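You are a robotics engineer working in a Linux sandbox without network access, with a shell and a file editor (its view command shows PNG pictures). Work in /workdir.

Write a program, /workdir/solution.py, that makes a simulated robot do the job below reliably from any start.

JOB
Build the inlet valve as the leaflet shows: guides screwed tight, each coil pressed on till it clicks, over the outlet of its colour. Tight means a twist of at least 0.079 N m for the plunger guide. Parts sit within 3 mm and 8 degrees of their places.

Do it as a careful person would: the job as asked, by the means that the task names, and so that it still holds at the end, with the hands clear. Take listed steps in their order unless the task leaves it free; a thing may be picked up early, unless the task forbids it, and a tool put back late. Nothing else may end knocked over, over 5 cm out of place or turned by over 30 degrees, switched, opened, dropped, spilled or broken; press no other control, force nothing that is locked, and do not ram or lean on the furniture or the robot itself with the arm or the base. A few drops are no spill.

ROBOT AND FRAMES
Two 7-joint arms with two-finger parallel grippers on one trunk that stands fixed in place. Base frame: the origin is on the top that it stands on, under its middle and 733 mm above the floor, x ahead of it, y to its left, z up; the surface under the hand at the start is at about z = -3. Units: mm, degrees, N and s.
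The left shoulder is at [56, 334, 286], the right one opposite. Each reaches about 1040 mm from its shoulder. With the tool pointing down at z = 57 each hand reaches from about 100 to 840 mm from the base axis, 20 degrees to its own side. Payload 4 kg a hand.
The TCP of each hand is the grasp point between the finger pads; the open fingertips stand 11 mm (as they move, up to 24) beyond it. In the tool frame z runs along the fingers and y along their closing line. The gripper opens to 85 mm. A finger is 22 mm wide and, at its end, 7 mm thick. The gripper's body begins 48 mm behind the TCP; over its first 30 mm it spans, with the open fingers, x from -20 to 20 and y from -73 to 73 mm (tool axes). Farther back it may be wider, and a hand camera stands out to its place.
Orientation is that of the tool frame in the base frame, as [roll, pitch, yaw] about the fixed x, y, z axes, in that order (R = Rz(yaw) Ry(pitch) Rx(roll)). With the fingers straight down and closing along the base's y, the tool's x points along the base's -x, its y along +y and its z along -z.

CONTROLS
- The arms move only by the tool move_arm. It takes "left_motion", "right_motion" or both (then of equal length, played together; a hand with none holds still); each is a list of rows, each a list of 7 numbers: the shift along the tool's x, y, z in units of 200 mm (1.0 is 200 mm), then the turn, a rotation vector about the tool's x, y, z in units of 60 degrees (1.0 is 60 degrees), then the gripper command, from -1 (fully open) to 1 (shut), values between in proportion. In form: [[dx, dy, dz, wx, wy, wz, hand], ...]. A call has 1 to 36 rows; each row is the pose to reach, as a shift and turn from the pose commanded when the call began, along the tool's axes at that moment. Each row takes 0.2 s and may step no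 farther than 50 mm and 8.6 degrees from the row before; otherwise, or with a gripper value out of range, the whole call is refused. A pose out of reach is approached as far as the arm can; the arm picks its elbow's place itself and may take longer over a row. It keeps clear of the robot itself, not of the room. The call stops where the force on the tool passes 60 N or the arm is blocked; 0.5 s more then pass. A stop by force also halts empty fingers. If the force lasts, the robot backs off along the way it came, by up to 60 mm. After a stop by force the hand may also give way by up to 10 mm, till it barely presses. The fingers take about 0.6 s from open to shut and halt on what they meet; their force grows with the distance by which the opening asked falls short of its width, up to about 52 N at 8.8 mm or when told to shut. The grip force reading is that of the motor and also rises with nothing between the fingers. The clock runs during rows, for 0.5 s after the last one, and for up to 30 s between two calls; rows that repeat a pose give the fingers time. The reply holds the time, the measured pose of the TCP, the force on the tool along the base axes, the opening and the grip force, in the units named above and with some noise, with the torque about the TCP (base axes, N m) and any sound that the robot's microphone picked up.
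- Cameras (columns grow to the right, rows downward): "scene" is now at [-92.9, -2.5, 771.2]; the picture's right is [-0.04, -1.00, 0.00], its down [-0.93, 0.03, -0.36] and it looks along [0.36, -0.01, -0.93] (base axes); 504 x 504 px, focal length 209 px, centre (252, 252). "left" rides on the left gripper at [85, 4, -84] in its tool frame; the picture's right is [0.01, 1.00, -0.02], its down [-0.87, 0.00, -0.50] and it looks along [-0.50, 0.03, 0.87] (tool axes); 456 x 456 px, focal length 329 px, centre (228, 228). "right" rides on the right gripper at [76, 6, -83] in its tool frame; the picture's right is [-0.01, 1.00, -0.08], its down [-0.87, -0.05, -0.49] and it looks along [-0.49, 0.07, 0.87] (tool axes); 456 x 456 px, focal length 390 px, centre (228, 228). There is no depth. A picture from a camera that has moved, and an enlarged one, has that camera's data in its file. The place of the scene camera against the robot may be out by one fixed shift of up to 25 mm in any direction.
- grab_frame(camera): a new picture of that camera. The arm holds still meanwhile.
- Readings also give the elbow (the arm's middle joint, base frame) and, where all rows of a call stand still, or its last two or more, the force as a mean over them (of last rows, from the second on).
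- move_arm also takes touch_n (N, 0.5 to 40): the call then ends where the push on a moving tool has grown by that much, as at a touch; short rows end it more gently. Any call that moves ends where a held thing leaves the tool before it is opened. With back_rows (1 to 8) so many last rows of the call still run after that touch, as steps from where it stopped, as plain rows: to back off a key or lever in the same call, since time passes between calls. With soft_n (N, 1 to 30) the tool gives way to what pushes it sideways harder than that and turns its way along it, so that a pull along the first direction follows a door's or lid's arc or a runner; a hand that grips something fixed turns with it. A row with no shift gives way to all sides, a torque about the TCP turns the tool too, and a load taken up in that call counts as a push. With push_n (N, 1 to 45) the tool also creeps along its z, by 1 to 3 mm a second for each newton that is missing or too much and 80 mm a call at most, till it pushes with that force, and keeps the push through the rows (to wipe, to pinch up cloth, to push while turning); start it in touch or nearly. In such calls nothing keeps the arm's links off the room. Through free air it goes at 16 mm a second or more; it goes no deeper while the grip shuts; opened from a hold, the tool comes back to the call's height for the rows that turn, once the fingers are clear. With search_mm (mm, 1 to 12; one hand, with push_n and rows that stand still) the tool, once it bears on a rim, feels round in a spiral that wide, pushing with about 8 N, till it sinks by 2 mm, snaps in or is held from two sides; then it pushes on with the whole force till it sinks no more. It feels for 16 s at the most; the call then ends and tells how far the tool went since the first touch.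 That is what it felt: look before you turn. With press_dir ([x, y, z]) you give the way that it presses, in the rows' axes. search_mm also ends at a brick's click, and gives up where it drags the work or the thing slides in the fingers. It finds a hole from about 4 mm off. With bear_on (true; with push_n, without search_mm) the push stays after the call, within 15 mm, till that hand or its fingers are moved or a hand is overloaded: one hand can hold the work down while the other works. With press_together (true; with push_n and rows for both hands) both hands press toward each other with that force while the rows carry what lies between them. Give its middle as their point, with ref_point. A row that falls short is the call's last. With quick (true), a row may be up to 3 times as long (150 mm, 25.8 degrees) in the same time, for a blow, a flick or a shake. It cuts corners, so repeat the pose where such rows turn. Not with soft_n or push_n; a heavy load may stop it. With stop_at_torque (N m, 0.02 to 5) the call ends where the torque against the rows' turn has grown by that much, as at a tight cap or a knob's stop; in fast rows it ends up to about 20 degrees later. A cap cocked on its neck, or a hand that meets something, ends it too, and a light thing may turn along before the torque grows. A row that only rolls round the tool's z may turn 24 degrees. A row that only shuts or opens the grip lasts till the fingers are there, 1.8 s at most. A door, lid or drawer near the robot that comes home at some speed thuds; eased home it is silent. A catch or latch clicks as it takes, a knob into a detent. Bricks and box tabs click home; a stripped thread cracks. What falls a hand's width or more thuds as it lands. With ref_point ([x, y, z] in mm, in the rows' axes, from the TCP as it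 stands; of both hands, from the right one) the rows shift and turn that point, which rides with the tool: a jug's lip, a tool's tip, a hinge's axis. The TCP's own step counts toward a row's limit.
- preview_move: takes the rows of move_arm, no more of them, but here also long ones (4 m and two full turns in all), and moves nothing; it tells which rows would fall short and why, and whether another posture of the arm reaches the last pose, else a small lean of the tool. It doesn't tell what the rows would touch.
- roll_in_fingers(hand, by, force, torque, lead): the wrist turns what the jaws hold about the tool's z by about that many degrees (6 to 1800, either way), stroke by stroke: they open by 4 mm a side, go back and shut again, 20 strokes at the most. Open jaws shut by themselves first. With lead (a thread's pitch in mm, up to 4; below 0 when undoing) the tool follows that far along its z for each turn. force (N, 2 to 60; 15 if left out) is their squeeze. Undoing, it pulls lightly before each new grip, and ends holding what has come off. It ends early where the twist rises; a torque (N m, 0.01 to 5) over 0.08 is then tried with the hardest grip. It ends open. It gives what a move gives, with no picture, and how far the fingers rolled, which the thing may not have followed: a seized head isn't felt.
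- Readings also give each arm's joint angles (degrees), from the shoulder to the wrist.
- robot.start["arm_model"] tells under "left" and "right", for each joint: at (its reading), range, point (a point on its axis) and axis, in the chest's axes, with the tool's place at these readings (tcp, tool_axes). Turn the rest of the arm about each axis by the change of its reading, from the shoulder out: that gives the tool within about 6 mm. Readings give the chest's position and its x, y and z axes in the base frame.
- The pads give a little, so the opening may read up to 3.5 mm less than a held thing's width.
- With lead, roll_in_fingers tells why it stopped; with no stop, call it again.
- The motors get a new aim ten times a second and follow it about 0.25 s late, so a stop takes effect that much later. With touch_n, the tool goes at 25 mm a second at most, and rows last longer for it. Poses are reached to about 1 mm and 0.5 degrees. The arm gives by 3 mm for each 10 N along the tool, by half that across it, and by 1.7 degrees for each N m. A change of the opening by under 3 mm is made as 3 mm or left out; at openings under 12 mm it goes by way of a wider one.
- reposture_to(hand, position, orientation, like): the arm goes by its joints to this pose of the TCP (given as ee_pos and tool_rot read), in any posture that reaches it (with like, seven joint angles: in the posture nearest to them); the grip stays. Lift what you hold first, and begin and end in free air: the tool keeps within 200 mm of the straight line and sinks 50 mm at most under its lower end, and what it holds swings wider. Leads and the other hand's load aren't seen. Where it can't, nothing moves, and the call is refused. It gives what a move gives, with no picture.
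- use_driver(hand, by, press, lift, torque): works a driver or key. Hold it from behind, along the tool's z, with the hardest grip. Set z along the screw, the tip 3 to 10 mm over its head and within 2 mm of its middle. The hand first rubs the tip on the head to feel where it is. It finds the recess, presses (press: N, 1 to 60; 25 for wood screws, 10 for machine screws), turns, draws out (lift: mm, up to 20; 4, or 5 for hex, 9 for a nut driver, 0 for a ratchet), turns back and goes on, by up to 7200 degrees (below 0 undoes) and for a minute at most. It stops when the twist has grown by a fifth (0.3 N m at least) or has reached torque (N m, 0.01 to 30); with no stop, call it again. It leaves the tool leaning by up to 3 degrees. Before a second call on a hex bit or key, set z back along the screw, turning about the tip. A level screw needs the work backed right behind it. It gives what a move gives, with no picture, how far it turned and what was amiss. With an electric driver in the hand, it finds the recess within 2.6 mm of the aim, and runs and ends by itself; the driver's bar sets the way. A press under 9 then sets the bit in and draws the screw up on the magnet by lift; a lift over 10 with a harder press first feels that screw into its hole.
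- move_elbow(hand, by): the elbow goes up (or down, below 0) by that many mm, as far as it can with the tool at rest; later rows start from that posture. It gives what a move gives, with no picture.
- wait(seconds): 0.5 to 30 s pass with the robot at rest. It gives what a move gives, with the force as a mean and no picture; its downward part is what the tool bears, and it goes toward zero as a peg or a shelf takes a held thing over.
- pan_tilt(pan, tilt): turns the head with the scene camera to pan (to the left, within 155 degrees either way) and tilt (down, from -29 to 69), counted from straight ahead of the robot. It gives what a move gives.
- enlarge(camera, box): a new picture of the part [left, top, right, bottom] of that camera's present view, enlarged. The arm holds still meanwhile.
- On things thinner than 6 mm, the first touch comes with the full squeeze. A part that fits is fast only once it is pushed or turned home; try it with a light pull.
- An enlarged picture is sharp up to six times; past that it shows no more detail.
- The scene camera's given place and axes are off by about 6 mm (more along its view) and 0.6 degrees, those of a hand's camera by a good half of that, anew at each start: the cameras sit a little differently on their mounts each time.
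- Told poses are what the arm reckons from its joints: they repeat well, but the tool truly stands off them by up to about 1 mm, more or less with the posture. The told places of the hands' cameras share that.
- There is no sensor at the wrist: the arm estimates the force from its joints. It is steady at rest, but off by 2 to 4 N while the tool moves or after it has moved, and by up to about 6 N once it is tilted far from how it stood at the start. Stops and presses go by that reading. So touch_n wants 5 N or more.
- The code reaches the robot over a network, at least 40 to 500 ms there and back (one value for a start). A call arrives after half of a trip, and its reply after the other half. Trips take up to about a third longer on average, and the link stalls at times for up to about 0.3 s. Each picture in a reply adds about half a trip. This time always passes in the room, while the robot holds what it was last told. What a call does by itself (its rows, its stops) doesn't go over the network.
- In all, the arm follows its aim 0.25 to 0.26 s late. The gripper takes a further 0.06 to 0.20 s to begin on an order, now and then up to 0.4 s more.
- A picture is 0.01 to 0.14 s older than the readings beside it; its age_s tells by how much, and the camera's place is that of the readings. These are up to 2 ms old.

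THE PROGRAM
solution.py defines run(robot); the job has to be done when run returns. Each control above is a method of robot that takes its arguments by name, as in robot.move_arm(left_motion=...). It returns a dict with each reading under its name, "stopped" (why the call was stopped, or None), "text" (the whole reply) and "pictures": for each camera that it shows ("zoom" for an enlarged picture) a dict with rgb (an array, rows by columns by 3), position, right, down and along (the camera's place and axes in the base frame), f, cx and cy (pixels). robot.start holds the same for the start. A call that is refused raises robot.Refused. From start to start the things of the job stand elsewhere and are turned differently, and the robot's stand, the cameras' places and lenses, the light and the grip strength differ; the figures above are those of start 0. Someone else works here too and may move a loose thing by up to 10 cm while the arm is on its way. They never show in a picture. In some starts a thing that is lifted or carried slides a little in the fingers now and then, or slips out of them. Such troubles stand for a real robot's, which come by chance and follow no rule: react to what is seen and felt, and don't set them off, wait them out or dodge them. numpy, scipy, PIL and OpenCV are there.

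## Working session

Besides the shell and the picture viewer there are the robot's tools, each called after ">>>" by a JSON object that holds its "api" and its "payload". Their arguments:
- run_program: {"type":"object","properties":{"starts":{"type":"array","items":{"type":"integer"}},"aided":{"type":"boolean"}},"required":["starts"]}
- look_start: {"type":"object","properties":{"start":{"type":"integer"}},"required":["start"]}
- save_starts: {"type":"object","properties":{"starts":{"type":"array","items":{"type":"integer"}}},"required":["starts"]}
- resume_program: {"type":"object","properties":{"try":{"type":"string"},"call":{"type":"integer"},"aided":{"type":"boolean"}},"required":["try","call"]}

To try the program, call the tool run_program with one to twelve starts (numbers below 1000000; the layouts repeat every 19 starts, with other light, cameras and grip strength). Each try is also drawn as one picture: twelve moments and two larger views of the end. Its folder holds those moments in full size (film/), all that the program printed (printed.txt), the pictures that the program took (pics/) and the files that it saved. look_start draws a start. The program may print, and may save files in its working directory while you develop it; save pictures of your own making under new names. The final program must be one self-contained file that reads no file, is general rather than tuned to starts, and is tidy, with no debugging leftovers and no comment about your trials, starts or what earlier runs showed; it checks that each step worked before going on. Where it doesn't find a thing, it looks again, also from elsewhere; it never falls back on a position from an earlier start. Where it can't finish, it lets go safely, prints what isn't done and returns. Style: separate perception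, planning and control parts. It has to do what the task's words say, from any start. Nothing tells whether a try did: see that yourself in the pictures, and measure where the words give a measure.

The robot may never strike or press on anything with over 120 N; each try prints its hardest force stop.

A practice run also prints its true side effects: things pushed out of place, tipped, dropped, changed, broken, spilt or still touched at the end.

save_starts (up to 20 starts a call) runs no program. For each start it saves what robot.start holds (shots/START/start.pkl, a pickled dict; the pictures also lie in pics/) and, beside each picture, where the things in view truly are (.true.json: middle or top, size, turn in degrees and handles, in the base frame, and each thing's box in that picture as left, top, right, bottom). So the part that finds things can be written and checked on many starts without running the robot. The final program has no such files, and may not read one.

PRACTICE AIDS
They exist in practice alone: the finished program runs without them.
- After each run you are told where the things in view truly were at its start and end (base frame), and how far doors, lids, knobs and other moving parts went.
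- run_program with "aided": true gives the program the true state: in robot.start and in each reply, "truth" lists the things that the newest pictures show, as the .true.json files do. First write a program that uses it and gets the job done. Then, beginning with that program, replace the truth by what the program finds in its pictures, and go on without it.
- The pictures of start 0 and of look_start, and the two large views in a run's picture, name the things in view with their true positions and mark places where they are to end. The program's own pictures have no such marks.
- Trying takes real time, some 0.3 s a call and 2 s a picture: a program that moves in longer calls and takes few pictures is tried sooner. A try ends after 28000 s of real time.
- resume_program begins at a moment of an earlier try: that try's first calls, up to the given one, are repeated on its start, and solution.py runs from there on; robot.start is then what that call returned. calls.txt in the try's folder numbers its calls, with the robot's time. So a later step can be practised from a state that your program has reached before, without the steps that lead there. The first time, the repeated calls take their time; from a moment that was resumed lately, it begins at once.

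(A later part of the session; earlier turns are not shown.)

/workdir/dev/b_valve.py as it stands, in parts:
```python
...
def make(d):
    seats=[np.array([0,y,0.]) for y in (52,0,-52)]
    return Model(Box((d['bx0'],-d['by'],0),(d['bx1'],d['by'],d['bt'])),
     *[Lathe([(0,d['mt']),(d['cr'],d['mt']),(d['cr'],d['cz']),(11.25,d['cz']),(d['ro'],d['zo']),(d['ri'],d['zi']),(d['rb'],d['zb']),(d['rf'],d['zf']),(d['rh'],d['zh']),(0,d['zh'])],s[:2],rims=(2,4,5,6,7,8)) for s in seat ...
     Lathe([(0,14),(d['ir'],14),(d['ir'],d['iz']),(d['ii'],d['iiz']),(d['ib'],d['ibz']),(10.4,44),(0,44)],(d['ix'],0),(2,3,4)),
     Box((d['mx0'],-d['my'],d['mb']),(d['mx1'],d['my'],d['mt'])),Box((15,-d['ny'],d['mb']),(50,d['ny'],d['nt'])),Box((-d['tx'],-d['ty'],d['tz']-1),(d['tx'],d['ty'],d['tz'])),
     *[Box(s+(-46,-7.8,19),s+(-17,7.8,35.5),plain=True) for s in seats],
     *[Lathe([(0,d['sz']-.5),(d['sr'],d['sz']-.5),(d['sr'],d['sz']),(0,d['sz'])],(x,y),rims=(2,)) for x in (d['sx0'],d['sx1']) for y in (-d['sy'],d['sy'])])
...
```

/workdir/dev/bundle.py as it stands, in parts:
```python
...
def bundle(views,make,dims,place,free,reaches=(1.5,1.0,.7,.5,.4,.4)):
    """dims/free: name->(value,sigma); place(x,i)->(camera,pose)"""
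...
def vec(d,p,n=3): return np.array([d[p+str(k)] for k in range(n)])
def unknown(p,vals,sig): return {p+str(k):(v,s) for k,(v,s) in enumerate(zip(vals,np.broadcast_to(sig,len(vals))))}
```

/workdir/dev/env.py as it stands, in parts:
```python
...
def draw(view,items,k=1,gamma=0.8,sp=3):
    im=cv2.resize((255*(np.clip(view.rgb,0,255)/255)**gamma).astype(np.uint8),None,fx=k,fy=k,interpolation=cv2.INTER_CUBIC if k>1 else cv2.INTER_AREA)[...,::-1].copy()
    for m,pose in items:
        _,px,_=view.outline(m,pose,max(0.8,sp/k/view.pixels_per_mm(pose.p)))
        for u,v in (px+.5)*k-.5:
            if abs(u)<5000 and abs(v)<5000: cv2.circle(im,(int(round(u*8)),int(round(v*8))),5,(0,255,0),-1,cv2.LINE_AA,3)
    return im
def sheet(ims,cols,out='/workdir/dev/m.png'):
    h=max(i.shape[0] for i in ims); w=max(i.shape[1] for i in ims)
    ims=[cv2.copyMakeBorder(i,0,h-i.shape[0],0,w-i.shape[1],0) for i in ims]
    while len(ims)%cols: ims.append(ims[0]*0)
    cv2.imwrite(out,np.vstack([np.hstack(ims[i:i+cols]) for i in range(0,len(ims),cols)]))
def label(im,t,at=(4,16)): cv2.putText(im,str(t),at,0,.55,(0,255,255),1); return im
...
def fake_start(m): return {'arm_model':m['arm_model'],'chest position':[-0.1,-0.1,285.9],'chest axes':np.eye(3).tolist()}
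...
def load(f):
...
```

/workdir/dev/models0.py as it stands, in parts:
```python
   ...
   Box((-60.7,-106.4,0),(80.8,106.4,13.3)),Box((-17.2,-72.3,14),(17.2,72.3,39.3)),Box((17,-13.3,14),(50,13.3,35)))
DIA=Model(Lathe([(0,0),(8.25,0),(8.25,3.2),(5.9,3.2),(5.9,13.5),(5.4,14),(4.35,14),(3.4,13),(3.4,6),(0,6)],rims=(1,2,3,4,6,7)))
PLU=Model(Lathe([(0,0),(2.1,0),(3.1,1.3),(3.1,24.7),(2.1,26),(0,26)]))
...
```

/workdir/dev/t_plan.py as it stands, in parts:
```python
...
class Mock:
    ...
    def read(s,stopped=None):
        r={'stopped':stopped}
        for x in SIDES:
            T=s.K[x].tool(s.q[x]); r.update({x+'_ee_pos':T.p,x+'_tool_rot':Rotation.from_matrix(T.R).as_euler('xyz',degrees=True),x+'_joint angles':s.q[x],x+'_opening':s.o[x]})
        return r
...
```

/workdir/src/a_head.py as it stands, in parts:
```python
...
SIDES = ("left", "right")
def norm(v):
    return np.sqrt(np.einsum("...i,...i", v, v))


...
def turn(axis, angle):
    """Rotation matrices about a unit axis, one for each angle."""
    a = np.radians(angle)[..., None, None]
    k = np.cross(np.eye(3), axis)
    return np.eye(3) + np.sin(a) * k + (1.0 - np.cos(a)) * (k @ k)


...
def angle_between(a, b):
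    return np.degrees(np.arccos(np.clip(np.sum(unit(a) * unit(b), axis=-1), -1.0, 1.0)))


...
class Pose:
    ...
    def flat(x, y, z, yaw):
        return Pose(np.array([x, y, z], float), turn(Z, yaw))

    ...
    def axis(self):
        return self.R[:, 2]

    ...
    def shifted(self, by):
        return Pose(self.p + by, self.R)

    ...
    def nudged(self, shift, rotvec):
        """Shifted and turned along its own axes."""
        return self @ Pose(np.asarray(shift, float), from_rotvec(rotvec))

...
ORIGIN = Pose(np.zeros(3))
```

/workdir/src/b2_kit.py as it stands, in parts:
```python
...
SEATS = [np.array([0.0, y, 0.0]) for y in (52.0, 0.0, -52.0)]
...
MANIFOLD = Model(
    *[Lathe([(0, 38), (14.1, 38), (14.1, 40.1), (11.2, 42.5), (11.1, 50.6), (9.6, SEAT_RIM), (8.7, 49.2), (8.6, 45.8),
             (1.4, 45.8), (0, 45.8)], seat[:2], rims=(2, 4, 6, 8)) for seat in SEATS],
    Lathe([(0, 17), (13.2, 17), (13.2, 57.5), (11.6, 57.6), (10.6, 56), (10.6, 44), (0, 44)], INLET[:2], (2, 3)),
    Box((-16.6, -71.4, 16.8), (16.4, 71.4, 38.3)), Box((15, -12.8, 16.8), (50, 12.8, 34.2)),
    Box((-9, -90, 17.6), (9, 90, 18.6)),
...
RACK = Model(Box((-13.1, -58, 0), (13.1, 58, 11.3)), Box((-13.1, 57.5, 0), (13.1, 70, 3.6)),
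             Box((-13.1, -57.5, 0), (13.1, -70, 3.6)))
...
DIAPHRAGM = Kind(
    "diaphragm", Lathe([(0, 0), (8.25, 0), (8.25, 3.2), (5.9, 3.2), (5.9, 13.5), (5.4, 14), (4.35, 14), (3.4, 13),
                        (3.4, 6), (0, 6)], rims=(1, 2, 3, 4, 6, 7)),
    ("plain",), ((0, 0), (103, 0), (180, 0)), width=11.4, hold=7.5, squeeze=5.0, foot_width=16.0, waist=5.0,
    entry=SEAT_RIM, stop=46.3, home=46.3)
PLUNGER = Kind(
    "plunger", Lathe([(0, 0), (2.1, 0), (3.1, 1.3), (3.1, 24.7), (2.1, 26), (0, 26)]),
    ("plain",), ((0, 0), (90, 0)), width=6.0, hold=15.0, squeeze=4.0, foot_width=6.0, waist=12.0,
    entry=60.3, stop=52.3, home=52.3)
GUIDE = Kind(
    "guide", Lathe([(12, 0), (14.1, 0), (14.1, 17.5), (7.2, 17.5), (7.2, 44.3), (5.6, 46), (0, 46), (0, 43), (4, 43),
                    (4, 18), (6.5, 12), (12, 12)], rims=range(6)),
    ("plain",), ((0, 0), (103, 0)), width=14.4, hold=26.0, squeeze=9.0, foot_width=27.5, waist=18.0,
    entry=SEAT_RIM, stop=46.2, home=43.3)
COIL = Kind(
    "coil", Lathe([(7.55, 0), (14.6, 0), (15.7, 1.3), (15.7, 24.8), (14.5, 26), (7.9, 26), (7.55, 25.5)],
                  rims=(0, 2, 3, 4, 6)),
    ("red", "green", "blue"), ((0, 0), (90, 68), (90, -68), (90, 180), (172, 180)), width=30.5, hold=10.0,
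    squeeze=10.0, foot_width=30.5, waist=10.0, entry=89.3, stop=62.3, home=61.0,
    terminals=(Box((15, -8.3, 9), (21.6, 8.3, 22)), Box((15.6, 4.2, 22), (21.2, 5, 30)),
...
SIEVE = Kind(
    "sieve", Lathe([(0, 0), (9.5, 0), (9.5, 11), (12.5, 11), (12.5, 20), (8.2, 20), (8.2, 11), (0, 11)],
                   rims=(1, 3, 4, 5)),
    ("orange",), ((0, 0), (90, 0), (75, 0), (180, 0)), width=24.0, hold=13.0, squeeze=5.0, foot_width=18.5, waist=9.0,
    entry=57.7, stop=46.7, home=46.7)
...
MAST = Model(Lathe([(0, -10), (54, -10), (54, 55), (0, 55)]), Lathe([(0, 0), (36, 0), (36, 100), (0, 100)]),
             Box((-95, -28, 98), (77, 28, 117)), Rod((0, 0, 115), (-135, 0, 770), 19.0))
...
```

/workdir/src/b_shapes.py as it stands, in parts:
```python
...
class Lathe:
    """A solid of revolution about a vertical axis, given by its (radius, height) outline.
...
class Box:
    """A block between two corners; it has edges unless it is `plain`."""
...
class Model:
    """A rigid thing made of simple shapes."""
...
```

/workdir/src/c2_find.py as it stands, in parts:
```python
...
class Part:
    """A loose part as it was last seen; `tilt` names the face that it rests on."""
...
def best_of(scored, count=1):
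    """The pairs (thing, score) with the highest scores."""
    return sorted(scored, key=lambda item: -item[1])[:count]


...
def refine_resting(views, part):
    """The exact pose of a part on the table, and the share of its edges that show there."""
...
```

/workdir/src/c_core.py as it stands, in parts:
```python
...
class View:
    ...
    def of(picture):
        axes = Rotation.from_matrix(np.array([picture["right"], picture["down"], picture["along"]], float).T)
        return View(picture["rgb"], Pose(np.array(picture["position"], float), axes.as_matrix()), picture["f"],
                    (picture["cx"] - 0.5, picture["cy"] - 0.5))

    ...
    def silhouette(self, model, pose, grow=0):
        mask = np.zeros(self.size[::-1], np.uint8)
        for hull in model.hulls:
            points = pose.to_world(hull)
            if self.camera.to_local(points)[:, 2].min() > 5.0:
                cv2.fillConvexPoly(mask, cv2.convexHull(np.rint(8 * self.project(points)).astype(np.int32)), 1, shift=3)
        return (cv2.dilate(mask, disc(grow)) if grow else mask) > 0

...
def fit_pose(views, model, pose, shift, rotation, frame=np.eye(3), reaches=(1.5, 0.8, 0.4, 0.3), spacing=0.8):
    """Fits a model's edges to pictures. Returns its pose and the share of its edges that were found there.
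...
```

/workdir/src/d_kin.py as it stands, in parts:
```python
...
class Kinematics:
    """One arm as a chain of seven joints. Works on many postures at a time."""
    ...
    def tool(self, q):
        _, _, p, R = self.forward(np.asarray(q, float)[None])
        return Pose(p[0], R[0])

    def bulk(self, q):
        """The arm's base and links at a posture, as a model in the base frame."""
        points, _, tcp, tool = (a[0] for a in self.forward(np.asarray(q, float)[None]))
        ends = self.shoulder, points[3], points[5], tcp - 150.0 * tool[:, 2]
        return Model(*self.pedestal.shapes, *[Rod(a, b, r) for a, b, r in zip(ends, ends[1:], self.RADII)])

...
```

>>> {"api": "run_program", "payload": {"starts": [0], "aided": true}}

```text
start 0: the program ran to its end; ended at 515 s after 332 calls; force stops 0; side effects: none; picture: runs/024_start0/film.png
truly, at the start (base frame, mm): steel plunger middle [391.0, 269.0, 14.0], turned -92.0 degrees; valve diaphragm middle [309.0, 77.0, 4.0], turned 160.0 degrees; steel plunger middle [390.0, 224.0, 14.0], turned -92.0 degrees; valve diaphragm middle [396.0, -134.0, 4.0], turned 44.0 degrees; steel plunger middle [389.0, 179.0, 14.0], turned -92.0 degrees; inlet sieve middle [184.0, -342.0, 7.0], turned -42.0 degrees; plunger guide middle [472.0, 163.0, 9.0], turned 116.0 degrees; red valve coil middle [206.0, -181.0, 10.0], turned -19.0 degrees; plunger guide middle [471.0, 398.0, 9.0], turned 136.0 degrees; blue valve coil middle [278.0, -85.0, 10.0], turned -53.0 degrees; plunger guide middle [548.0, 244.0, 9.0], turned 128.0 degrees; green valve coil middle [508.0, -16.0, 10.0], turned -87.0 degrees; inlet valve leaflet middle [688.0, -100.0, 129.0], turned -98.0 degrees
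truly, at the end (base frame, mm): inlet sieve middle [184.0, -342.0, 7.0], turned -42.0 degrees; plunger guide middle [472.0, 163.0, 9.0], turned 116.0 degrees; red valve coil middle [206.0, -181.0, 10.0], turned -19.0 degrees; plunger guide middle [471.0, 398.0, 9.0], turned 136.0 degrees; blue valve coil middle [278.0, -85.0, 10.0], turned -53.0 degrees; plunger guide middle [548.0, 244.0, 9.0], turned 128.0 degrees; green valve coil middle [508.0, -16.0, 10.0], turned -87.0 degrees
real 270 s
```

```bash
cd /workdir && grep "near\|CAL\|SETB\|REFU\|touch l\|colours" runs/024_start0/log.txt | cut -c1-170; ls runs/024_start0 | grep "jpg" | sed 's/d[0-9]*_//' | sort | uniq -c; cat > /tmp/v.py <<'E'
exec(open('/workdir/dev/env.py').read())
m=pickle.load(open('data/m95.pkl','rb')); Ks=[Kinematics(fake_start(m),s) for s in SIDES]
ims=[]
for f in sorted(glob.glob('runs/024_start0/*_mast.pkl')):
    d=load(f); v=d['views'][0]; im=draw(v,[])
    for M in [MAST]+[K.bulk(q) for K,q in zip(Ks,d['q']) if norm(K.tool(q).p-v.camera.p)>200]:
        c,_=cv2.findContours(np.uint8(v.silhouette(M,ORIGIN)),1,1); cv2.drawContours(im,c,-1,(0,255,0),1)
    ims.append(label(im,v.camera.p.round()))
sheet(ims,4)
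E
python3 /tmp/v.py
```

```text
[28 40s/24] near 0.90 d [-9.9   2.03  7.36] rot [-0.38 -0.11 -0.5 ] d001_near
[31 41s/26] near 0.80 d [-0.4   0.13  0.08] rot [-0.04  0.08  0.02] d002_near
[34 46s/28] near 0.83 d [-2.57 -3.23  0.08] rot [-0.15  0.11  0.04] d003_near
[39 56s/33] near 0.83 d [ 0.06 -0.12  0.47] rot [ 0.04 -0.17  0.03] d004_near
[44 67s/37] touch level -3.380431452799648 was 3.3584517514640746
[47 68s/38] near 0.79 d [0.25 0.12 0.43] rot [ 0.01 -0.   -0.01] d005_near
[50 72s/41] near 0.77 d [0.13 0.33 0.11] rot [ 0.05 -0.06 -0.04] d006_near
[55 84s/46] near 0.82 d [ 0.52  0.26 -0.28] rot [-0.02 -0.03  0.01] d007_near
[56 85s/46] CAL left [-2.34 -3.37  6.15] [-0.09  0.5  -0.13] valve [382.68 -11.33  -3.38] -1.6247883866950543 bias [0. 0. 0.]
[64 104s/54] near 0.78 d [ -2.97  -1.36 -10.49] rot [-0.55 -0.31 -0.24] d008_near
[67 106s/56] near 0.73 d [0.39 0.71 0.05] rot [ 0.05  0.3  -0.05] d009_near
[70 110s/58] near 0.77 d [ 0.84 -5.66 -0.53] rot [-0.13 -0.04 -0.01] d010_near
[75 125s/65] near 0.76 d [ 0.48  0.52 -0.16] rot [-0.14 -0.14  0.01] d011_near
[80 134s/68] touch level -3.4804314527996567 was -13.873350546560495
[83 135s/70] near 0.72 d [-0.27  0.09 -0.17] rot [-0.11 -0.09 -0.01] d012_near
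[86 140s/72] near 0.74 d [0.5  0.16 0.46] rot [ 0.12 -0.01 -0.03] d013_near
[91 150s/77] near 0.76 d [0.23 0.16 0.03] rot [ 0.01  0.03 -0.01] d014_near
[92 152s/78] CAL right [ 4.35  6.   -9.44] [ 0.47 -0.15 -0.28] valve [382.68 -11.33  -3.38] -1.6247883866950543 bias [0.33 0.36 0.1 ]
[92 152s/87] colours ('red', 'blue', 'green') scene error [-6.2   3.55 -9.46] [-0.19  0.25  0.  ] rack [389.61 223.89  -3.38] leaflet [598.14 -85.68  -3.9 ]
[283 429s/229] REFUSED reposture_to was refused: it found no way there; nothing moved
[283 429s/229] SETBACK reposture_to was refused: it found no way there; nothing moved
[285 432s/231] REFUSED reposture_to was refused: it found no way there; nothing moved
[285 432s/231] SETBACK reposture_to was refused: it found no way there; nothing moved
[316 489s/258] REFUSED reposture_to was refused: it found no way there; nothing moved
[316 489s/258] SETBACK reposture_to was refused: it found no way there; nothing moved
[319 493s/260] REFUSED reposture_to was refused: it found no way there; nothing moved
[319 493s/260] SETBACK reposture_to was refused: it found no way there; nothing moved
      1 find.jpg
      8 mast.jpg
     14 near.jpg
      2 ocoil.jpg
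      7 odiaphragm.jpg
      8 oguide.jpg
      9 oinlet.jpg
      7 oplunger.jpg
      1 osieve.jpg
```

View /workdir/dev/m.png

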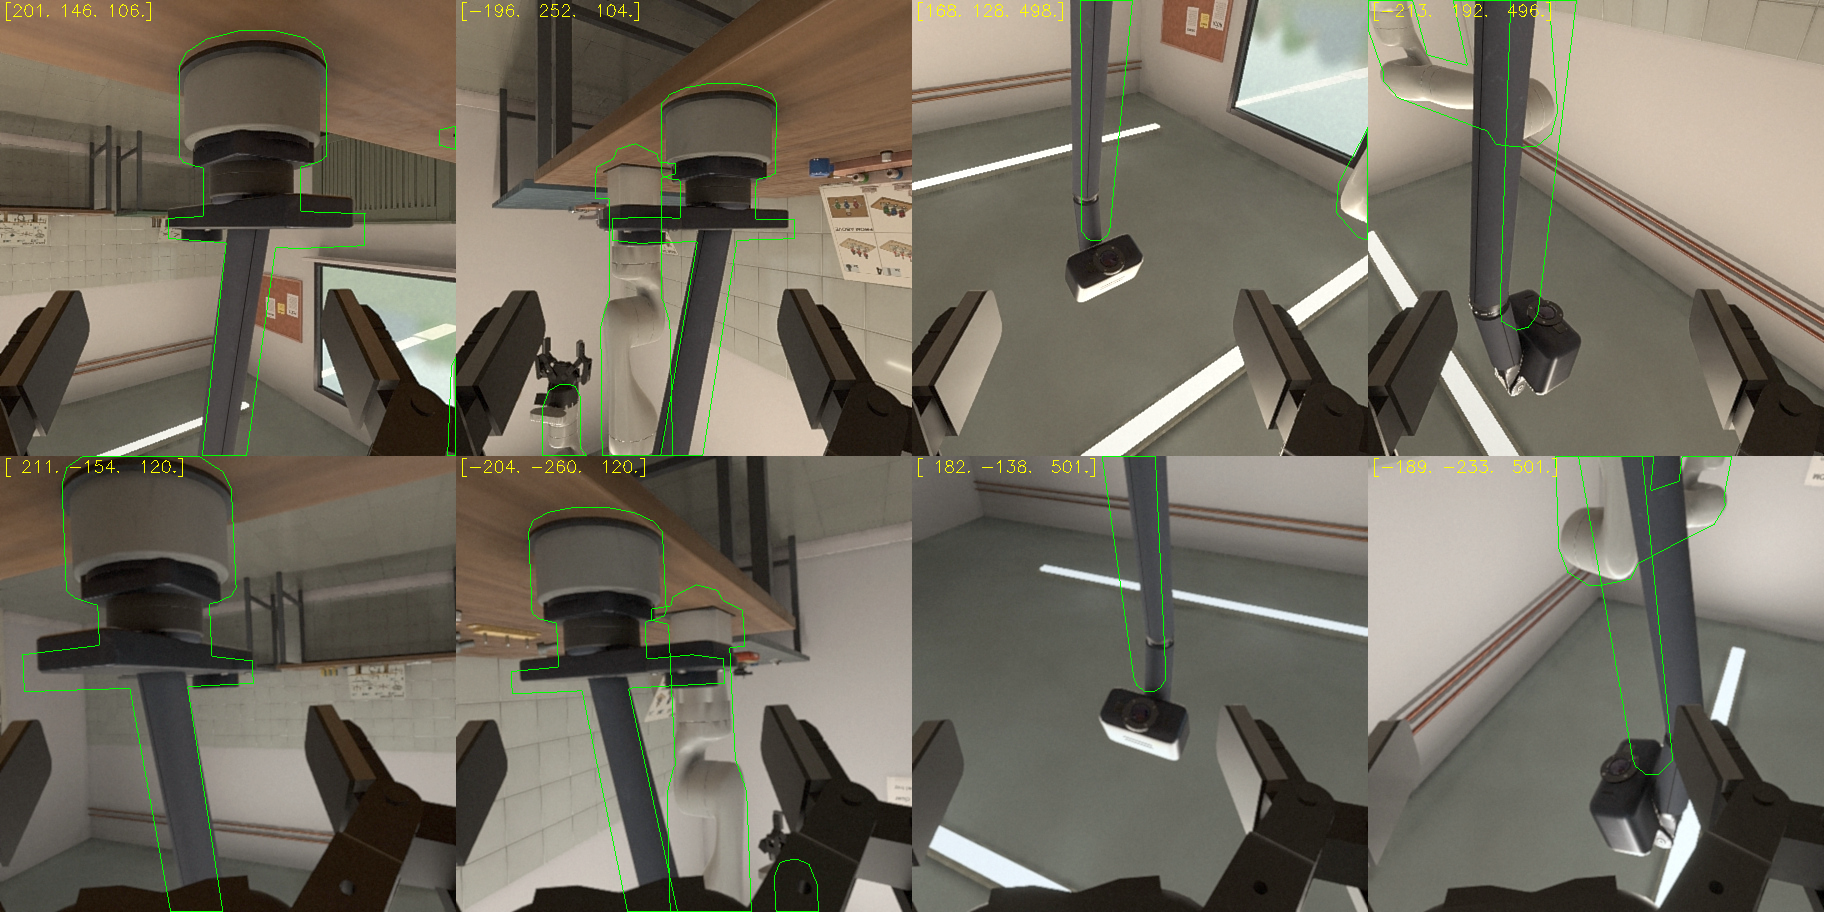

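```bash
cd /workdir && cat > dev/b_part.py <<'E'
exec(open('/workdir/dev/bundle.py').read())
ims=[]
def part(files,kind,make,dims,lying=False,show=(1,2),sig=.5,which=(1,)):
    ds=[load(f) for f in sorted(glob.glob(files))]; views=[d['views'][w] for d in ds for w in which]; P=ds[0]['items'][0][1]
    for v in views: v.cover=[c for c in v.cover if c[0] is not RACK or kind is PLUNGER]
    P,_=refine_resting(views,Part(kind,'',P,103 if lying else 0,1))
    free=unknown('p',[0]*6,[2,2,.5 if lying else .01,*([3,3,.001] if lying else [.01,.01,5 if kind.terminals else .001])])
    for i in range(len(views)): free.update(unknown('j%d_'%i,[0]*3,.06))
    place=lambda d,i:(cams[i].shifted(vec(d,'j%d_'%i)),P.nudged(vec(d,'p'),vec(d,'p',6)[3:])); cams=[v.camera for v in views]
    print(kind.name); d=bundle(views,make,{k:(v,sig) for k,v in dims.items()},place,free,(1,.8,.6,.5,.4,.3,.3,.3)); print('  ',place(d,0)[1].p,vec(d,'p',6),'jit',np.abs([vec(d,'j%d_'%i) for i in range(len(views))]).max(0), 'tilt',angle_between(place(d,0)[1].axis,Z))
    ims.extend(draw(views[i],[(make(d),place(d,i)[1])],1,sp=9) for i in show)
if __name__=='__main__':
  R='runs/024_start0/'
  part(R+'*_odiaphragm.pkl',DIAPHRAGM,lambda d:Model(Lathe([(0,d['z0']),(d['r'],d['z0']),(d['r'],d['h']),(d['s'],d['h']),(d['s'],d['t']),(d['a'],d['t']),(d['b'],d['bz']),(d['b'],6),(0,6)],rims=(1,2,3,4,5,6))),dict(z0=0,r=8,h=3,s=5.6,t=14,a=4.3,b=3.3,bz=13),show=(1,2,4))
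  part(R+'*_oguide.pkl',GUIDE,lambda d:Model(Lathe([(d['i'],0),(d['r'],0),(d['r'],d['h']),(d['s'],d['h']),(d['s'],d['c']),(d['a'],d['t']),(0,d['t']),(0,43),(4,43),(4,18),(6.5,12),(d['i'],12)],rims=range(6))),dict(i=11.8,r=13.6,h=17.3,s=7,c=44.3,a=5.5,t=46),True,show=(1,2,4))
  part(R+'*_oplunger.pkl',PLUNGER,lambda d:Model(Lathe([(0,0),(2.1,0),(d['r'],1.3),(d['r'],d['c']),(d['a'],d['t']),(0,d['t'])])),dict(r=3,c=24.8,a=2.1,t=26))
  part(R+'*_ocoil.pkl',COIL,lambda d:Model(Lathe([(d['i'],0),(d['r']-1,d['z0']),(d['r'],d['z0']+1),(d['r'],d['c']),(d['a'],d['t']),(d['i']+.3,d['t']),(d['i'],d['iz'])],rims=(0,2,3,4,6)),Box((14.5,-d['w'],d['b0']),(d['x'],d['w'],d['b1'])),*[Box((d['t0'],s*(d['ty']-.4),d['b1']),(d['t1'],s*(d['ty']+.4),d['tz'])) for s in(1,-1)]),dict(i=7.4,r=15.2,z0=0,c=24.8,a=14.2,t=26,iz=25.5,w=8,b0=9,x=21,b1=22,t0=15.5,t1=20.5,ty=4.5,tz=30),show=(0,1))
  part(R+'*_osieve.pkl',SIEVE,lambda d:Model(Lathe([(0,0),(d['r'],0),(d['r'],d['h']),(d['s'],d['h']),(d['s'],d['t']),(d['i'],d['t']),(d['i'],11),(0,11)],rims=(1,3,4,5))),dict(r=9.5,h=11,s=12,t=20,i=8),show=(0,))
  sheet(ims,4)
E
python3 dev/b_part.py
```

```text
diaphragm
share 0.89
{'z0': 0.78, 'r': 8.07, 'h': 3.47, 's': 5.76, 't': 13.99, 'a': 4.29, 'b': 3.36, 'bz': 13.27}
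   [309.49  76.94  -3.25] [-0.1  -0.03  0.    0.    0.   -0.  ] jit [0.11 0.11 0.02] tilt 0.42082740070730407
guide
share 0.76
{'i': 12.44, 'r': 14.3, 'h': 17.43, 's': 7.25, 'c': 44.48, 'a': 5.6, 't': 46.13}
   [487.21 382.66  13.55] [-0.04 -0.15 -0.01 -0.23  0.13 -0.  ] jit [0.06 0.12 0.02] tilt 103.14328416036825
plunger
share 0.91
{'r': 3.11, 'c': 24.74, 'a': 2.12, 't': 25.82}
   [389.99 223.65   0.62] [-0.    0.01 -0.    0.    0.   -0.  ] jit [0.05 0.05 0.02] tilt 0.1837013266601049
coil
share 0.74
{'i': 7.56, 'r': 15.38, 'z0': 0.03, 'c': 24.93, 'a': 14.35, 't': 26.08, 'iz': 25.65, 'w': 8.01, 'b0': 8.95, 'x': 20.89, 'b1': 21.95, 't0': 14.2, 't1': 20.74, 'ty': 4.46, 'tz': 30.38}
   [ 205.94 -183.85   -3.26] [ 0.43  0.07  0.    0.   -0.    0.62] jit [0.06 0.06 0.02] tilt 1.1346570000967062
sieve
share 0.99
{'r': 9.5, 'h': 11.0, 's': 12.47, 't': 20.06, 'i': 8.37}
   [ 183.81 -341.89   -3.39] [ 0.01 -0.02  0.    0.   -0.   -0.  ] jit [0. 0. 0.] tilt 0.016346317377054897
```

View /workdir/dev/m.png

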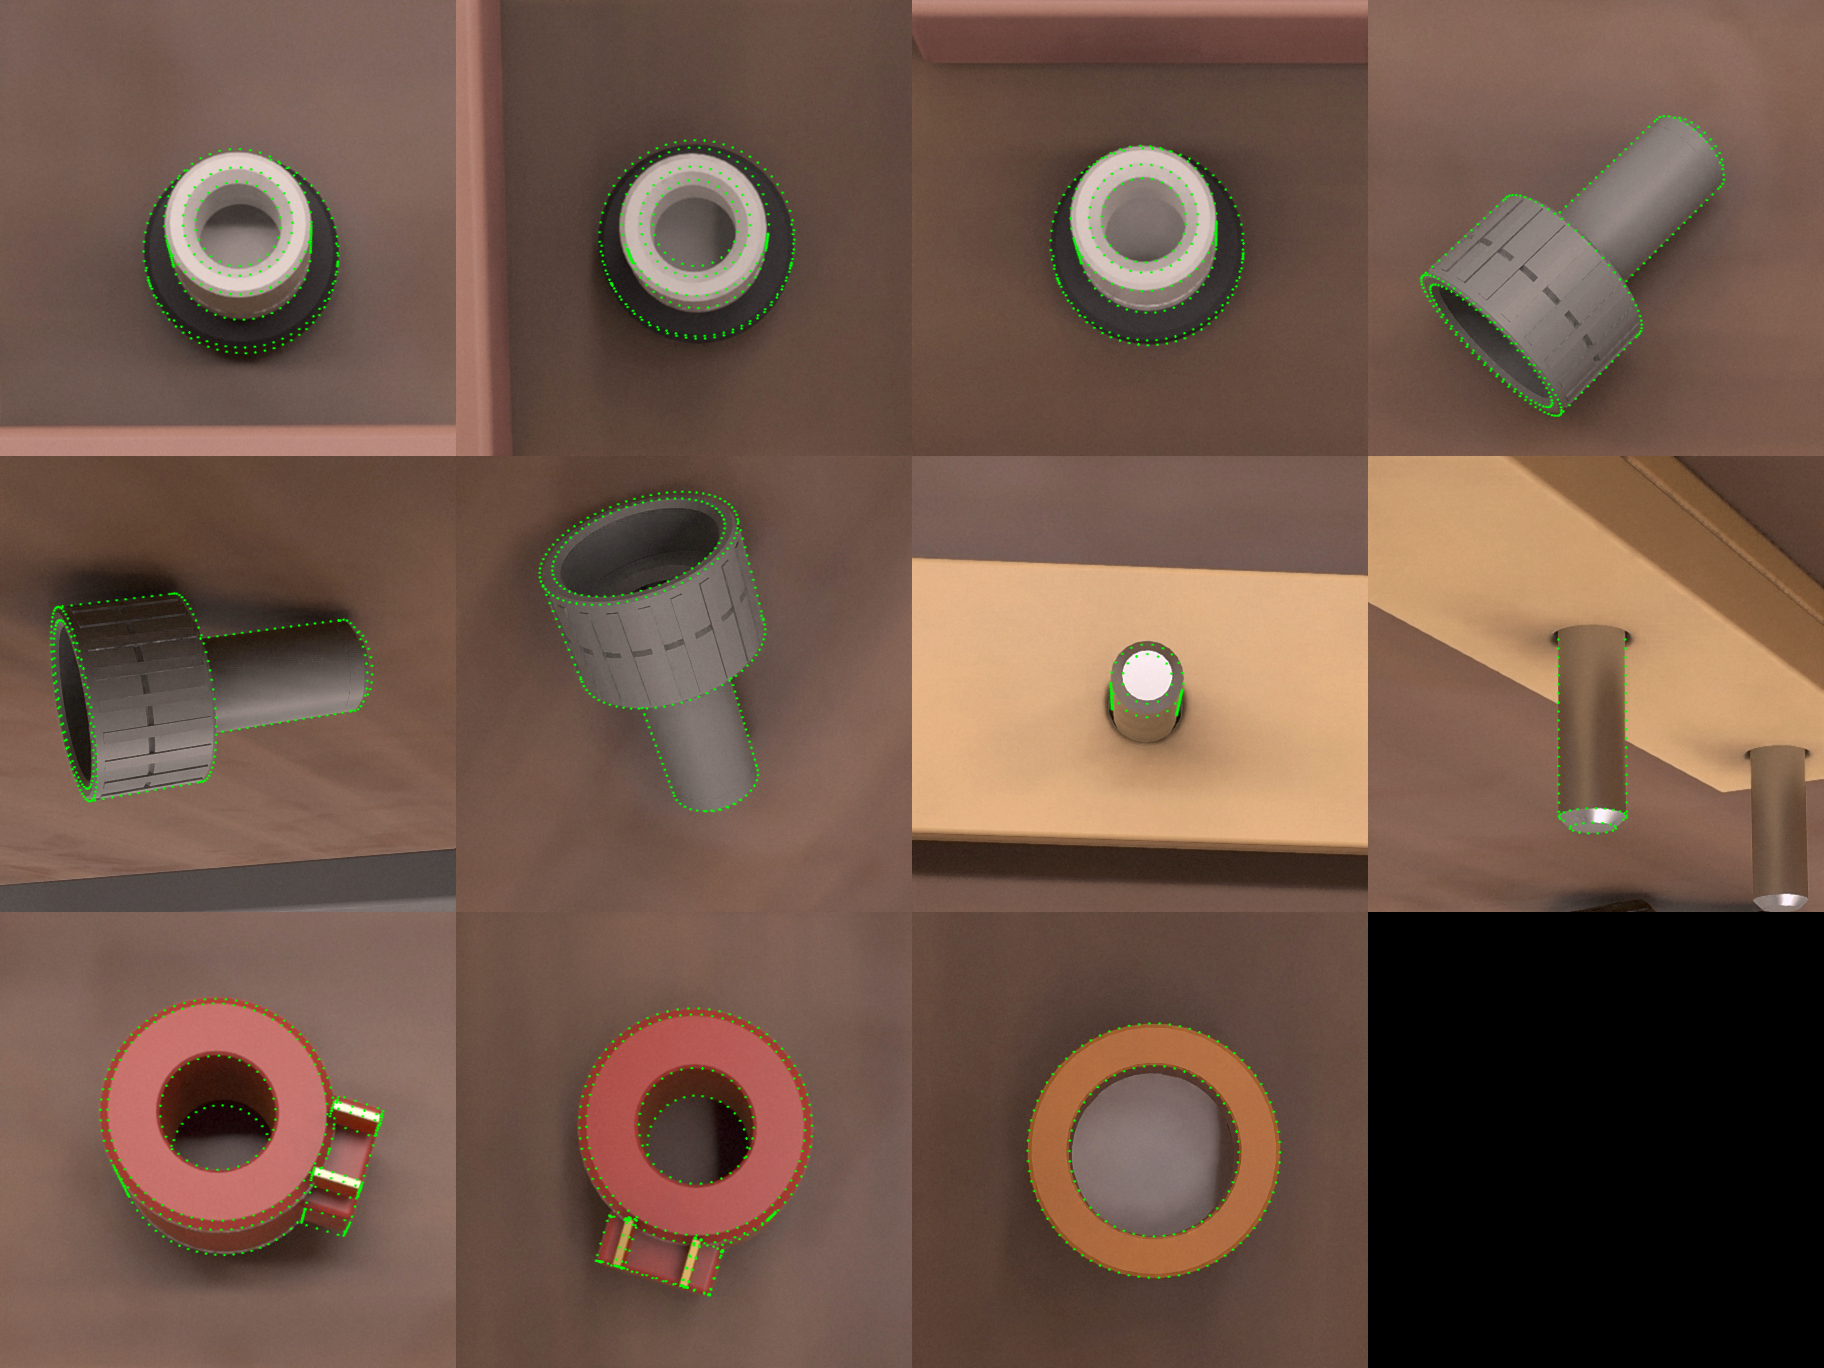

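```bash
cd /workdir && cat > dev/b_part.py <<'E'
exec(open('/workdir/dev/bundle.py').read())
ims=[]
ERR={0:ORIGIN.nudged([-2.34,-3.37,6.15],[-0.09,0.5,-0.13]),1:ORIGIN.nudged([4.35,6.,-9.44],[0.47,-0.15,-0.28])}
def group(files,kind,recal=False,pose=None):
    ds=[load(f) for f in sorted(glob.glob(files))]; views=[d['views'][1] for d in ds]; d=ds[0]
    for v in views:
        v.cover=[c for c in v.cover if c[0] is not RACK or kind is PLUNGER]
        if recal: v.camera=v.told@ERR[int(d['views'][0].f>360)]
    if pose is not None: P,sig=fit_pose(views,kind.model,pose,(1,1,.01),(0,0,0))[0],[1,1,.2,.01,.01,.001]
    elif 'tool' in d: P,sig=fit_pose(views,kind.model,d['guess'],(.3,.3,.3),(1,1,1))[0],[.3,.3,.3,1,1,2 if kind.terminals else .001]
    else:
        P=d['items'][0][1]; lying=P.axis[2]<.5
        if not lying: P=Pose(P.p,turn(Z,P.yaw))
        P=refine_resting(views,Part(kind,'',P,103,1))[0] if lying else fit_pose(views,kind.model,P,(3,3,0),(0,0,5*bool(kind.terminals)),reaches=(3,2,1,.5))[0]
        sig=[1,1,1,2,2,.001] if lying else [1,1,.01,.01,.01,5 if kind.terminals else .001]
    return views,P,sig
def part(groups,make,dims,show=(1,2),sig=.5,reaches=(.7,.6,.5,.4,.3,.3,.3)):
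    views=[v for g in groups for v in g[0]]; of=[k for k,g in enumerate(groups) for v in g[0]]; free={}; cams=[v.camera for v in views]
    for k,g in enumerate(groups): free.update(unknown('p%d_'%k,[0]*6,g[2]))
    for i in range(len(views)): free.update(unknown('j%d_'%i,[0]*3,.06))
    place=lambda d,i:(cams[i].shifted(vec(d,'j%d_'%i)),groups[of[i]][1].nudged(*vec(d,'p%d_'%of[i],6).reshape(2,3)))
    d=bundle(views,make,{k:(v,sig) for k,v in dims.items()},place,free,reaches); print(np.array([vec(d,'p%d_'%k,6) for k in range(len(groups))]).T[:5])
    ims.extend(draw(views[i],[(make(d),place(d,i%len(views))[1])],1,sp=9) for i in show)
if __name__=='__main__':
  R='runs/024_start0/'; Q='runs/023_start0/'; V=Pose.flat(382.68,-11.33,-3.38,-1.62)
  G=[group(R+'*_odiaphragm.pkl',DIAPHRAGM)]+[group(Q+'d0%d_*.pkl'%n,DIAPHRAGM,True) for n in (17,21,25,18,22,26)]+[group(Q+'d0%d_*.pkl'%n,DIAPHRAGM,True,V@Pose(s+45.9*Z)) for n,s in zip((29,32,35),SEATS)]
  for g in G[-3:]: g[0][0].cover=[(MANIFOLD,V)]
  part(G,lambda d:Model(Lathe([(0,d['z0']),(d['r'],d['z0']),(d['r'],d['h']),(d['s0'],d['h']),(d['s0'],d['h']+1),(d['s'],d['h']+1),(d['s'],d['c']),(d['s2'],d['t']),(d['a'],d['t']),(d['b'],d['bz']),(d['b'],6),(0,6)],rims=(1,2,3,6,7,8,9))),dict(z0=.5,r=8.07,h=3.3,s0=5.6,s=5.85,c=13.5,s2=5.35,t=14,a=4.3,b=3.36,bz=13.2),show=(7,10,12,14))
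  G=[group(R+'*_oguide.pkl',GUIDE)]+[group(Q+'d0%d_*.pkl'%n,GUIDE,True) for n in (37,39,60,52,57,61,53,58)]
  part(G,lambda d:Model(Lathe([(d['i'],0),(d['o'],0),(d['r'],d['k']),(d['r'],d['h0']),(d['r2'],d['h']),(d['s0'],d['h']),(d['s'],d['h']+1),(d['s'],d['c']),(d['a'],d['t']),(0,d['t']),(0,43),(4,43),(4,18),(6.5,12),(d['i'],12)],rims=(0,1,3,4,5,7,8))),dict(i=11.5,o=13.5,r=14.2,k=1,h0=16.5,r2=13.5,h=17.5,s0=7,s=7.25,c=44.5,a=5.6,t=46),show=(2,4,8,11,12,13,14,15))
  sheet(ims,4)
E
python3 dev/b_part.py
```

```text
share 0.90
{'z0': 1.02, 'r': 8.07, 'h': 3.56, 's0': 5.67, 's': 5.79, 'c': 13.7, 's2': 5.78, 't': 13.95, 'a': 4.3, 'b': 3.35, 'bz': 13.16}
[[-0.06 -0.03  0.09  0.1  -0.08  0.09 -0.03 -0.1  -0.3  -0.23]
 [-0.   -0.13 -0.04 -0.04  0.01  0.16 -0.36 -0.03  0.01  0.02]
 [ 0.    0.    0.    0.    0.   -0.04 -0.03 -0.    0.02  0.01]
 [-0.   -0.   -0.   -0.   -0.23 -0.39  0.5  -0.   -0.   -0.  ]
 [ 0.    0.    0.    0.   -0.63  0.15  0.12 -0.   -0.    0.  ]]
share 0.82
{'i': 12.41, 'o': 13.57, 'r': 14.35, 'k': 1.0, 'h0': 17.32, 'r2': 13.39, 'h': 18.08, 's0': 7.26, 's': 7.24, 'c': 44.48, 'a': 5.6, 't': 46.12}
[[-0.1   0.11  0.23 -0.23  0.15  0.06 -0.09  0.04 -0.07]
 [-0.11 -0.1   0.03 -0.13 -0.11 -0.12 -0.03  0.05 -0.07]
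 [-0.02  0.15  0.22 -0.06 -0.17 -0.12  0.31 -0.06 -0.09]
 [-0.15 -0.17  0.06 -0.2  -0.13 -0.06 -0.03  0.05 -0.11]
 [ 0.2   0.55  0.44  0.68  0.05 -0.44  0.61 -0.06  0.07]]
```

View /workdir/dev/m.png

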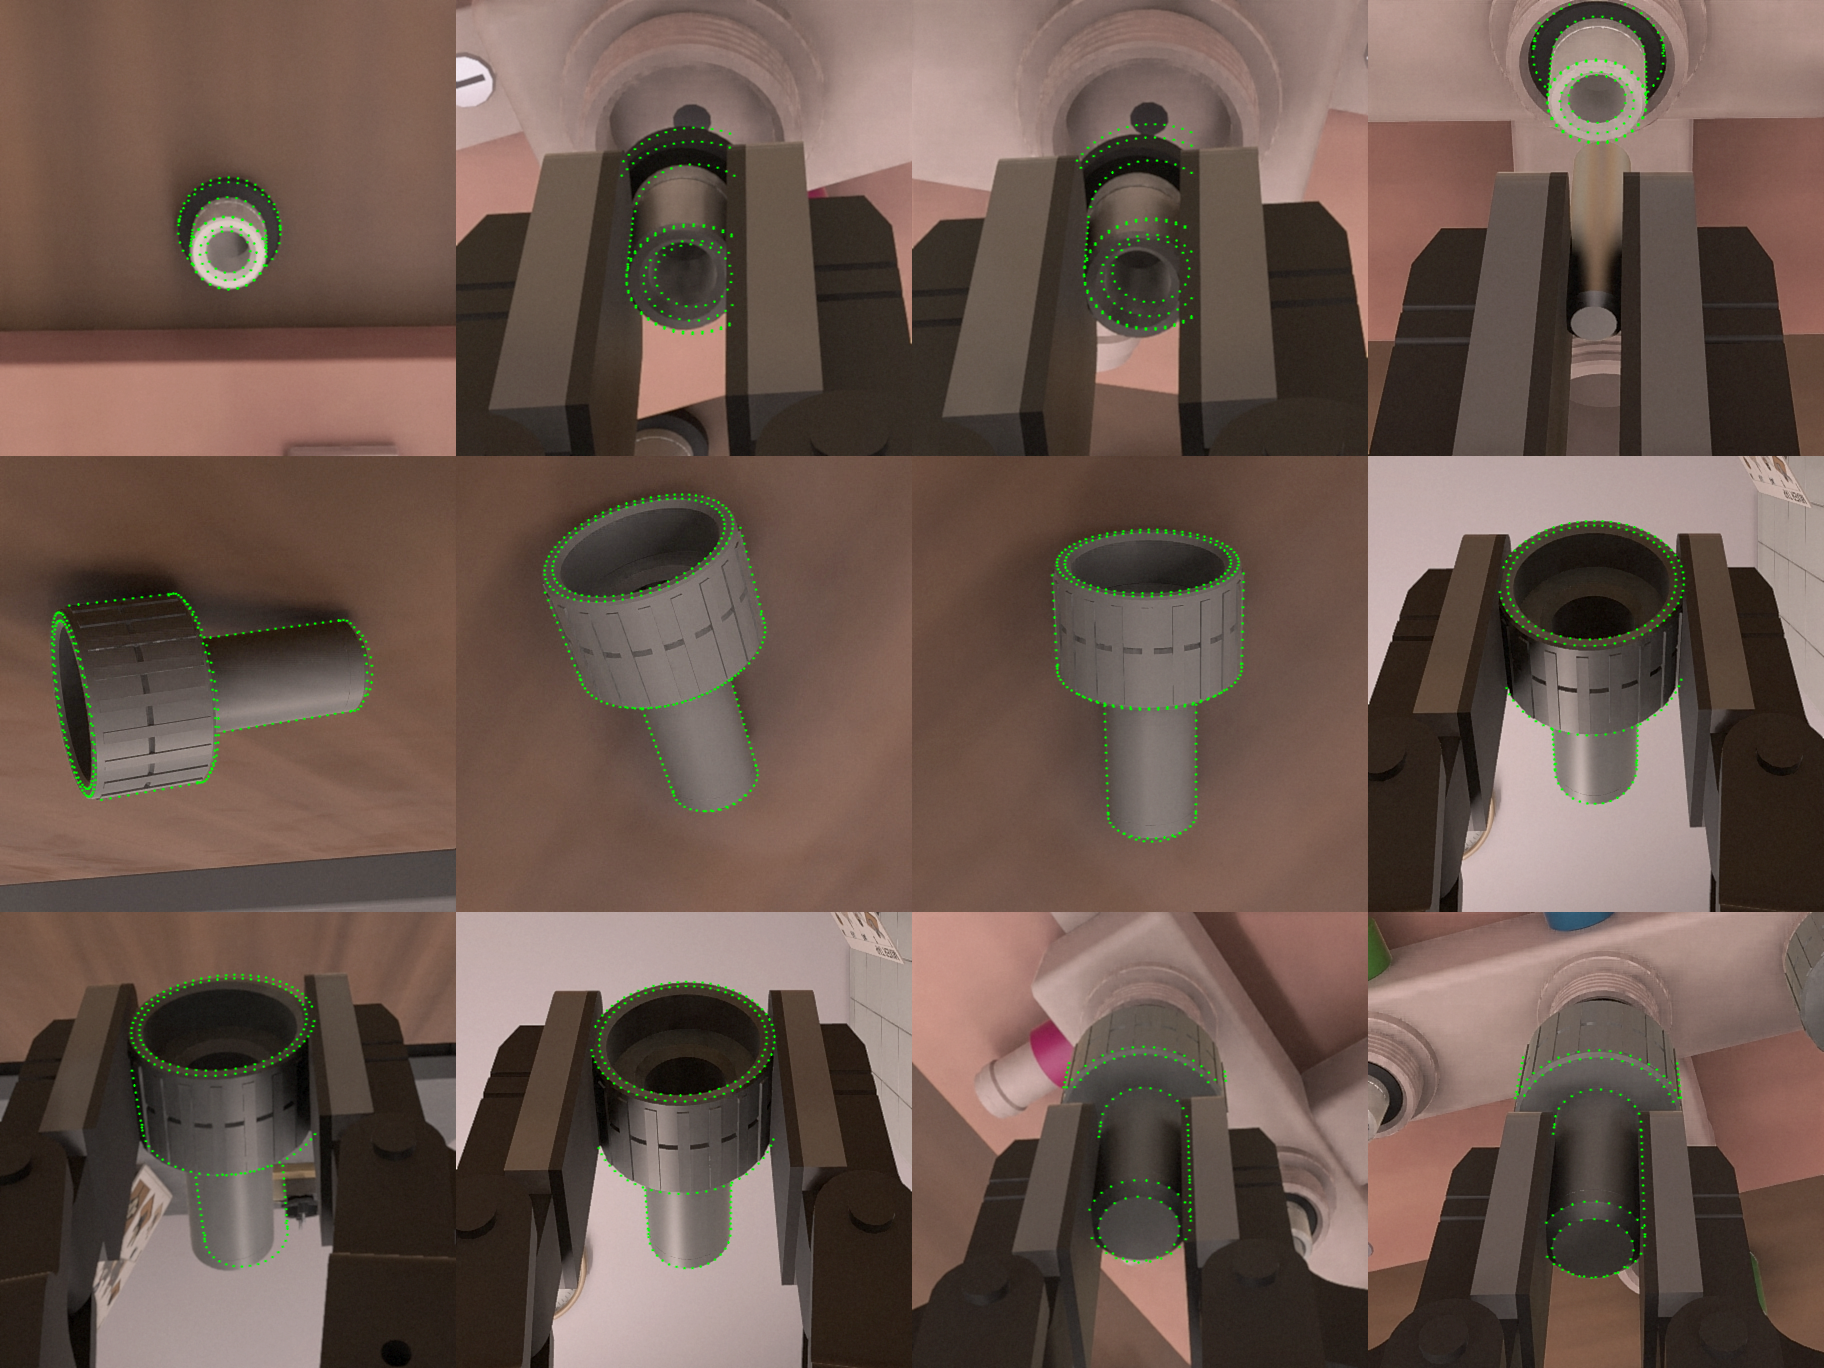

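```bash
cd /workdir && python3 - <<'E'
p='dev/b_part.py'; s=open(p).read()
s=s.replace("P,sig=fit_pose(views,kind.model,d['guess'],(.3,.3,.3),(1,1,1))[0],[.3,.3,.3,1,1,2 if kind.terminals else .001]","P,sig=best_of([fit_pose(views,kind.model,d['guess'].shifted(d['tool'].R@(x,0,0)),(.6,.5,.2),(1,1,3),d['tool'].R) for x in (-1.5,-.7,0,.7,1.5)])[0][0],[.3,.3,.3,1,1,2 if kind.terminals else .001]")
s=s.replace("(d['i'],0),(d['o'],0),(d['r'],d['k']),(d['r'],d['h0']),(d['r2'],d['h']),(d['s0'],d['h']),(d['s'],d['h']+1),","(d['i'],d['iz']),(13,0),(d['o'],d['oz']),(d['r'],1.5),(d['r'],d['h0']),(d['r2'],d['h']),(d['s'],d['h']),").replace("rims=(0,1,3,4,5,7,8)","rims=(0,2,4,6,7,8)").replace("dict(i=11.5,o=13.5,r=14.2,k=1,h0=16.5,r2=13.5,h=17.5,s0=7,","dict(i=11.3,iz=1,o=14.2,oz=.7,r=14.3,h0=17.3,r2=13.5,h=18,")
s=s.replace("(d['s0'],d['h']),(d['s0'],d['h']+1),(d['s'],d['h']+1),(d['s'],d['c']),(d['s2'],d['t']),","(d['s'],d['s0']),(d['s'],d['c']),(5.4,14),").replace("rims=(1,2,3,6,7,8,9)","rims=(1,2,3,4,6,7)").replace("s0=5.6,s=5.85,c=13.5,s2=5.35","s0=4,s=5.8,c=13.7").replace("z0=.5","z0=1").replace("show=(2,4,8,11,12,13,14,15)","show=(4,11,12,15)")
open(p,'w').write(s)
E
python3 dev/b_part.py
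```

```text
share 0.88
{'z0': 1.15, 'r': 8.07, 'h': 3.4, 's0': 4.26, 's': 5.79, 'c': 13.79, 't': 14.16, 'a': 4.3, 'b': 3.35, 'bz': 13.26}
[[-0.07 -0.03  0.12  0.13 -0.04  0.12  0.15 -0.17 -0.37 -0.3 ]
 [-0.02 -0.16 -0.05 -0.05 -0.03  0.16  0.2  -0.02  0.02  0.05]
 [ 0.    0.    0.    0.   -0.02 -0.06 -0.09 -0.    0.01  0.02]
 [-0.   -0.   -0.   -0.   -0.03 -0.33 -0.4  -0.   -0.   -0.  ]
 [ 0.    0.    0.    0.   -0.48  0.28  0.2  -0.    0.    0.  ]]
share 0.81
{'i': 11.46, 'iz': 1.0, 'o': 14.03, 'oz': 0.43, 'r': 14.34, 'h0': 17.35, 'r2': 13.5, 'h': 18.12, 's': 7.24, 'c': 44.52, 'a': 5.61, 't': 46.16}
[[-0.11 -0.06  0.12 -0.27 -0.06  0.15 -0.09  0.   -0.07]
 [-0.12 -0.1   0.04 -0.12 -0.09 -0.04 -0.02  0.1  -0.03]
 [-0.05  0.02  0.12 -0.12  0.29 -0.27  0.22 -0.09 -0.11]
 [-0.16 -0.15  0.07 -0.18 -0.12 -0.27 -0.01  0.11 -0.09]
 [ 0.23  0.67  0.49  0.74  0.61 -0.01  0.55 -0.01  0.04]]
```

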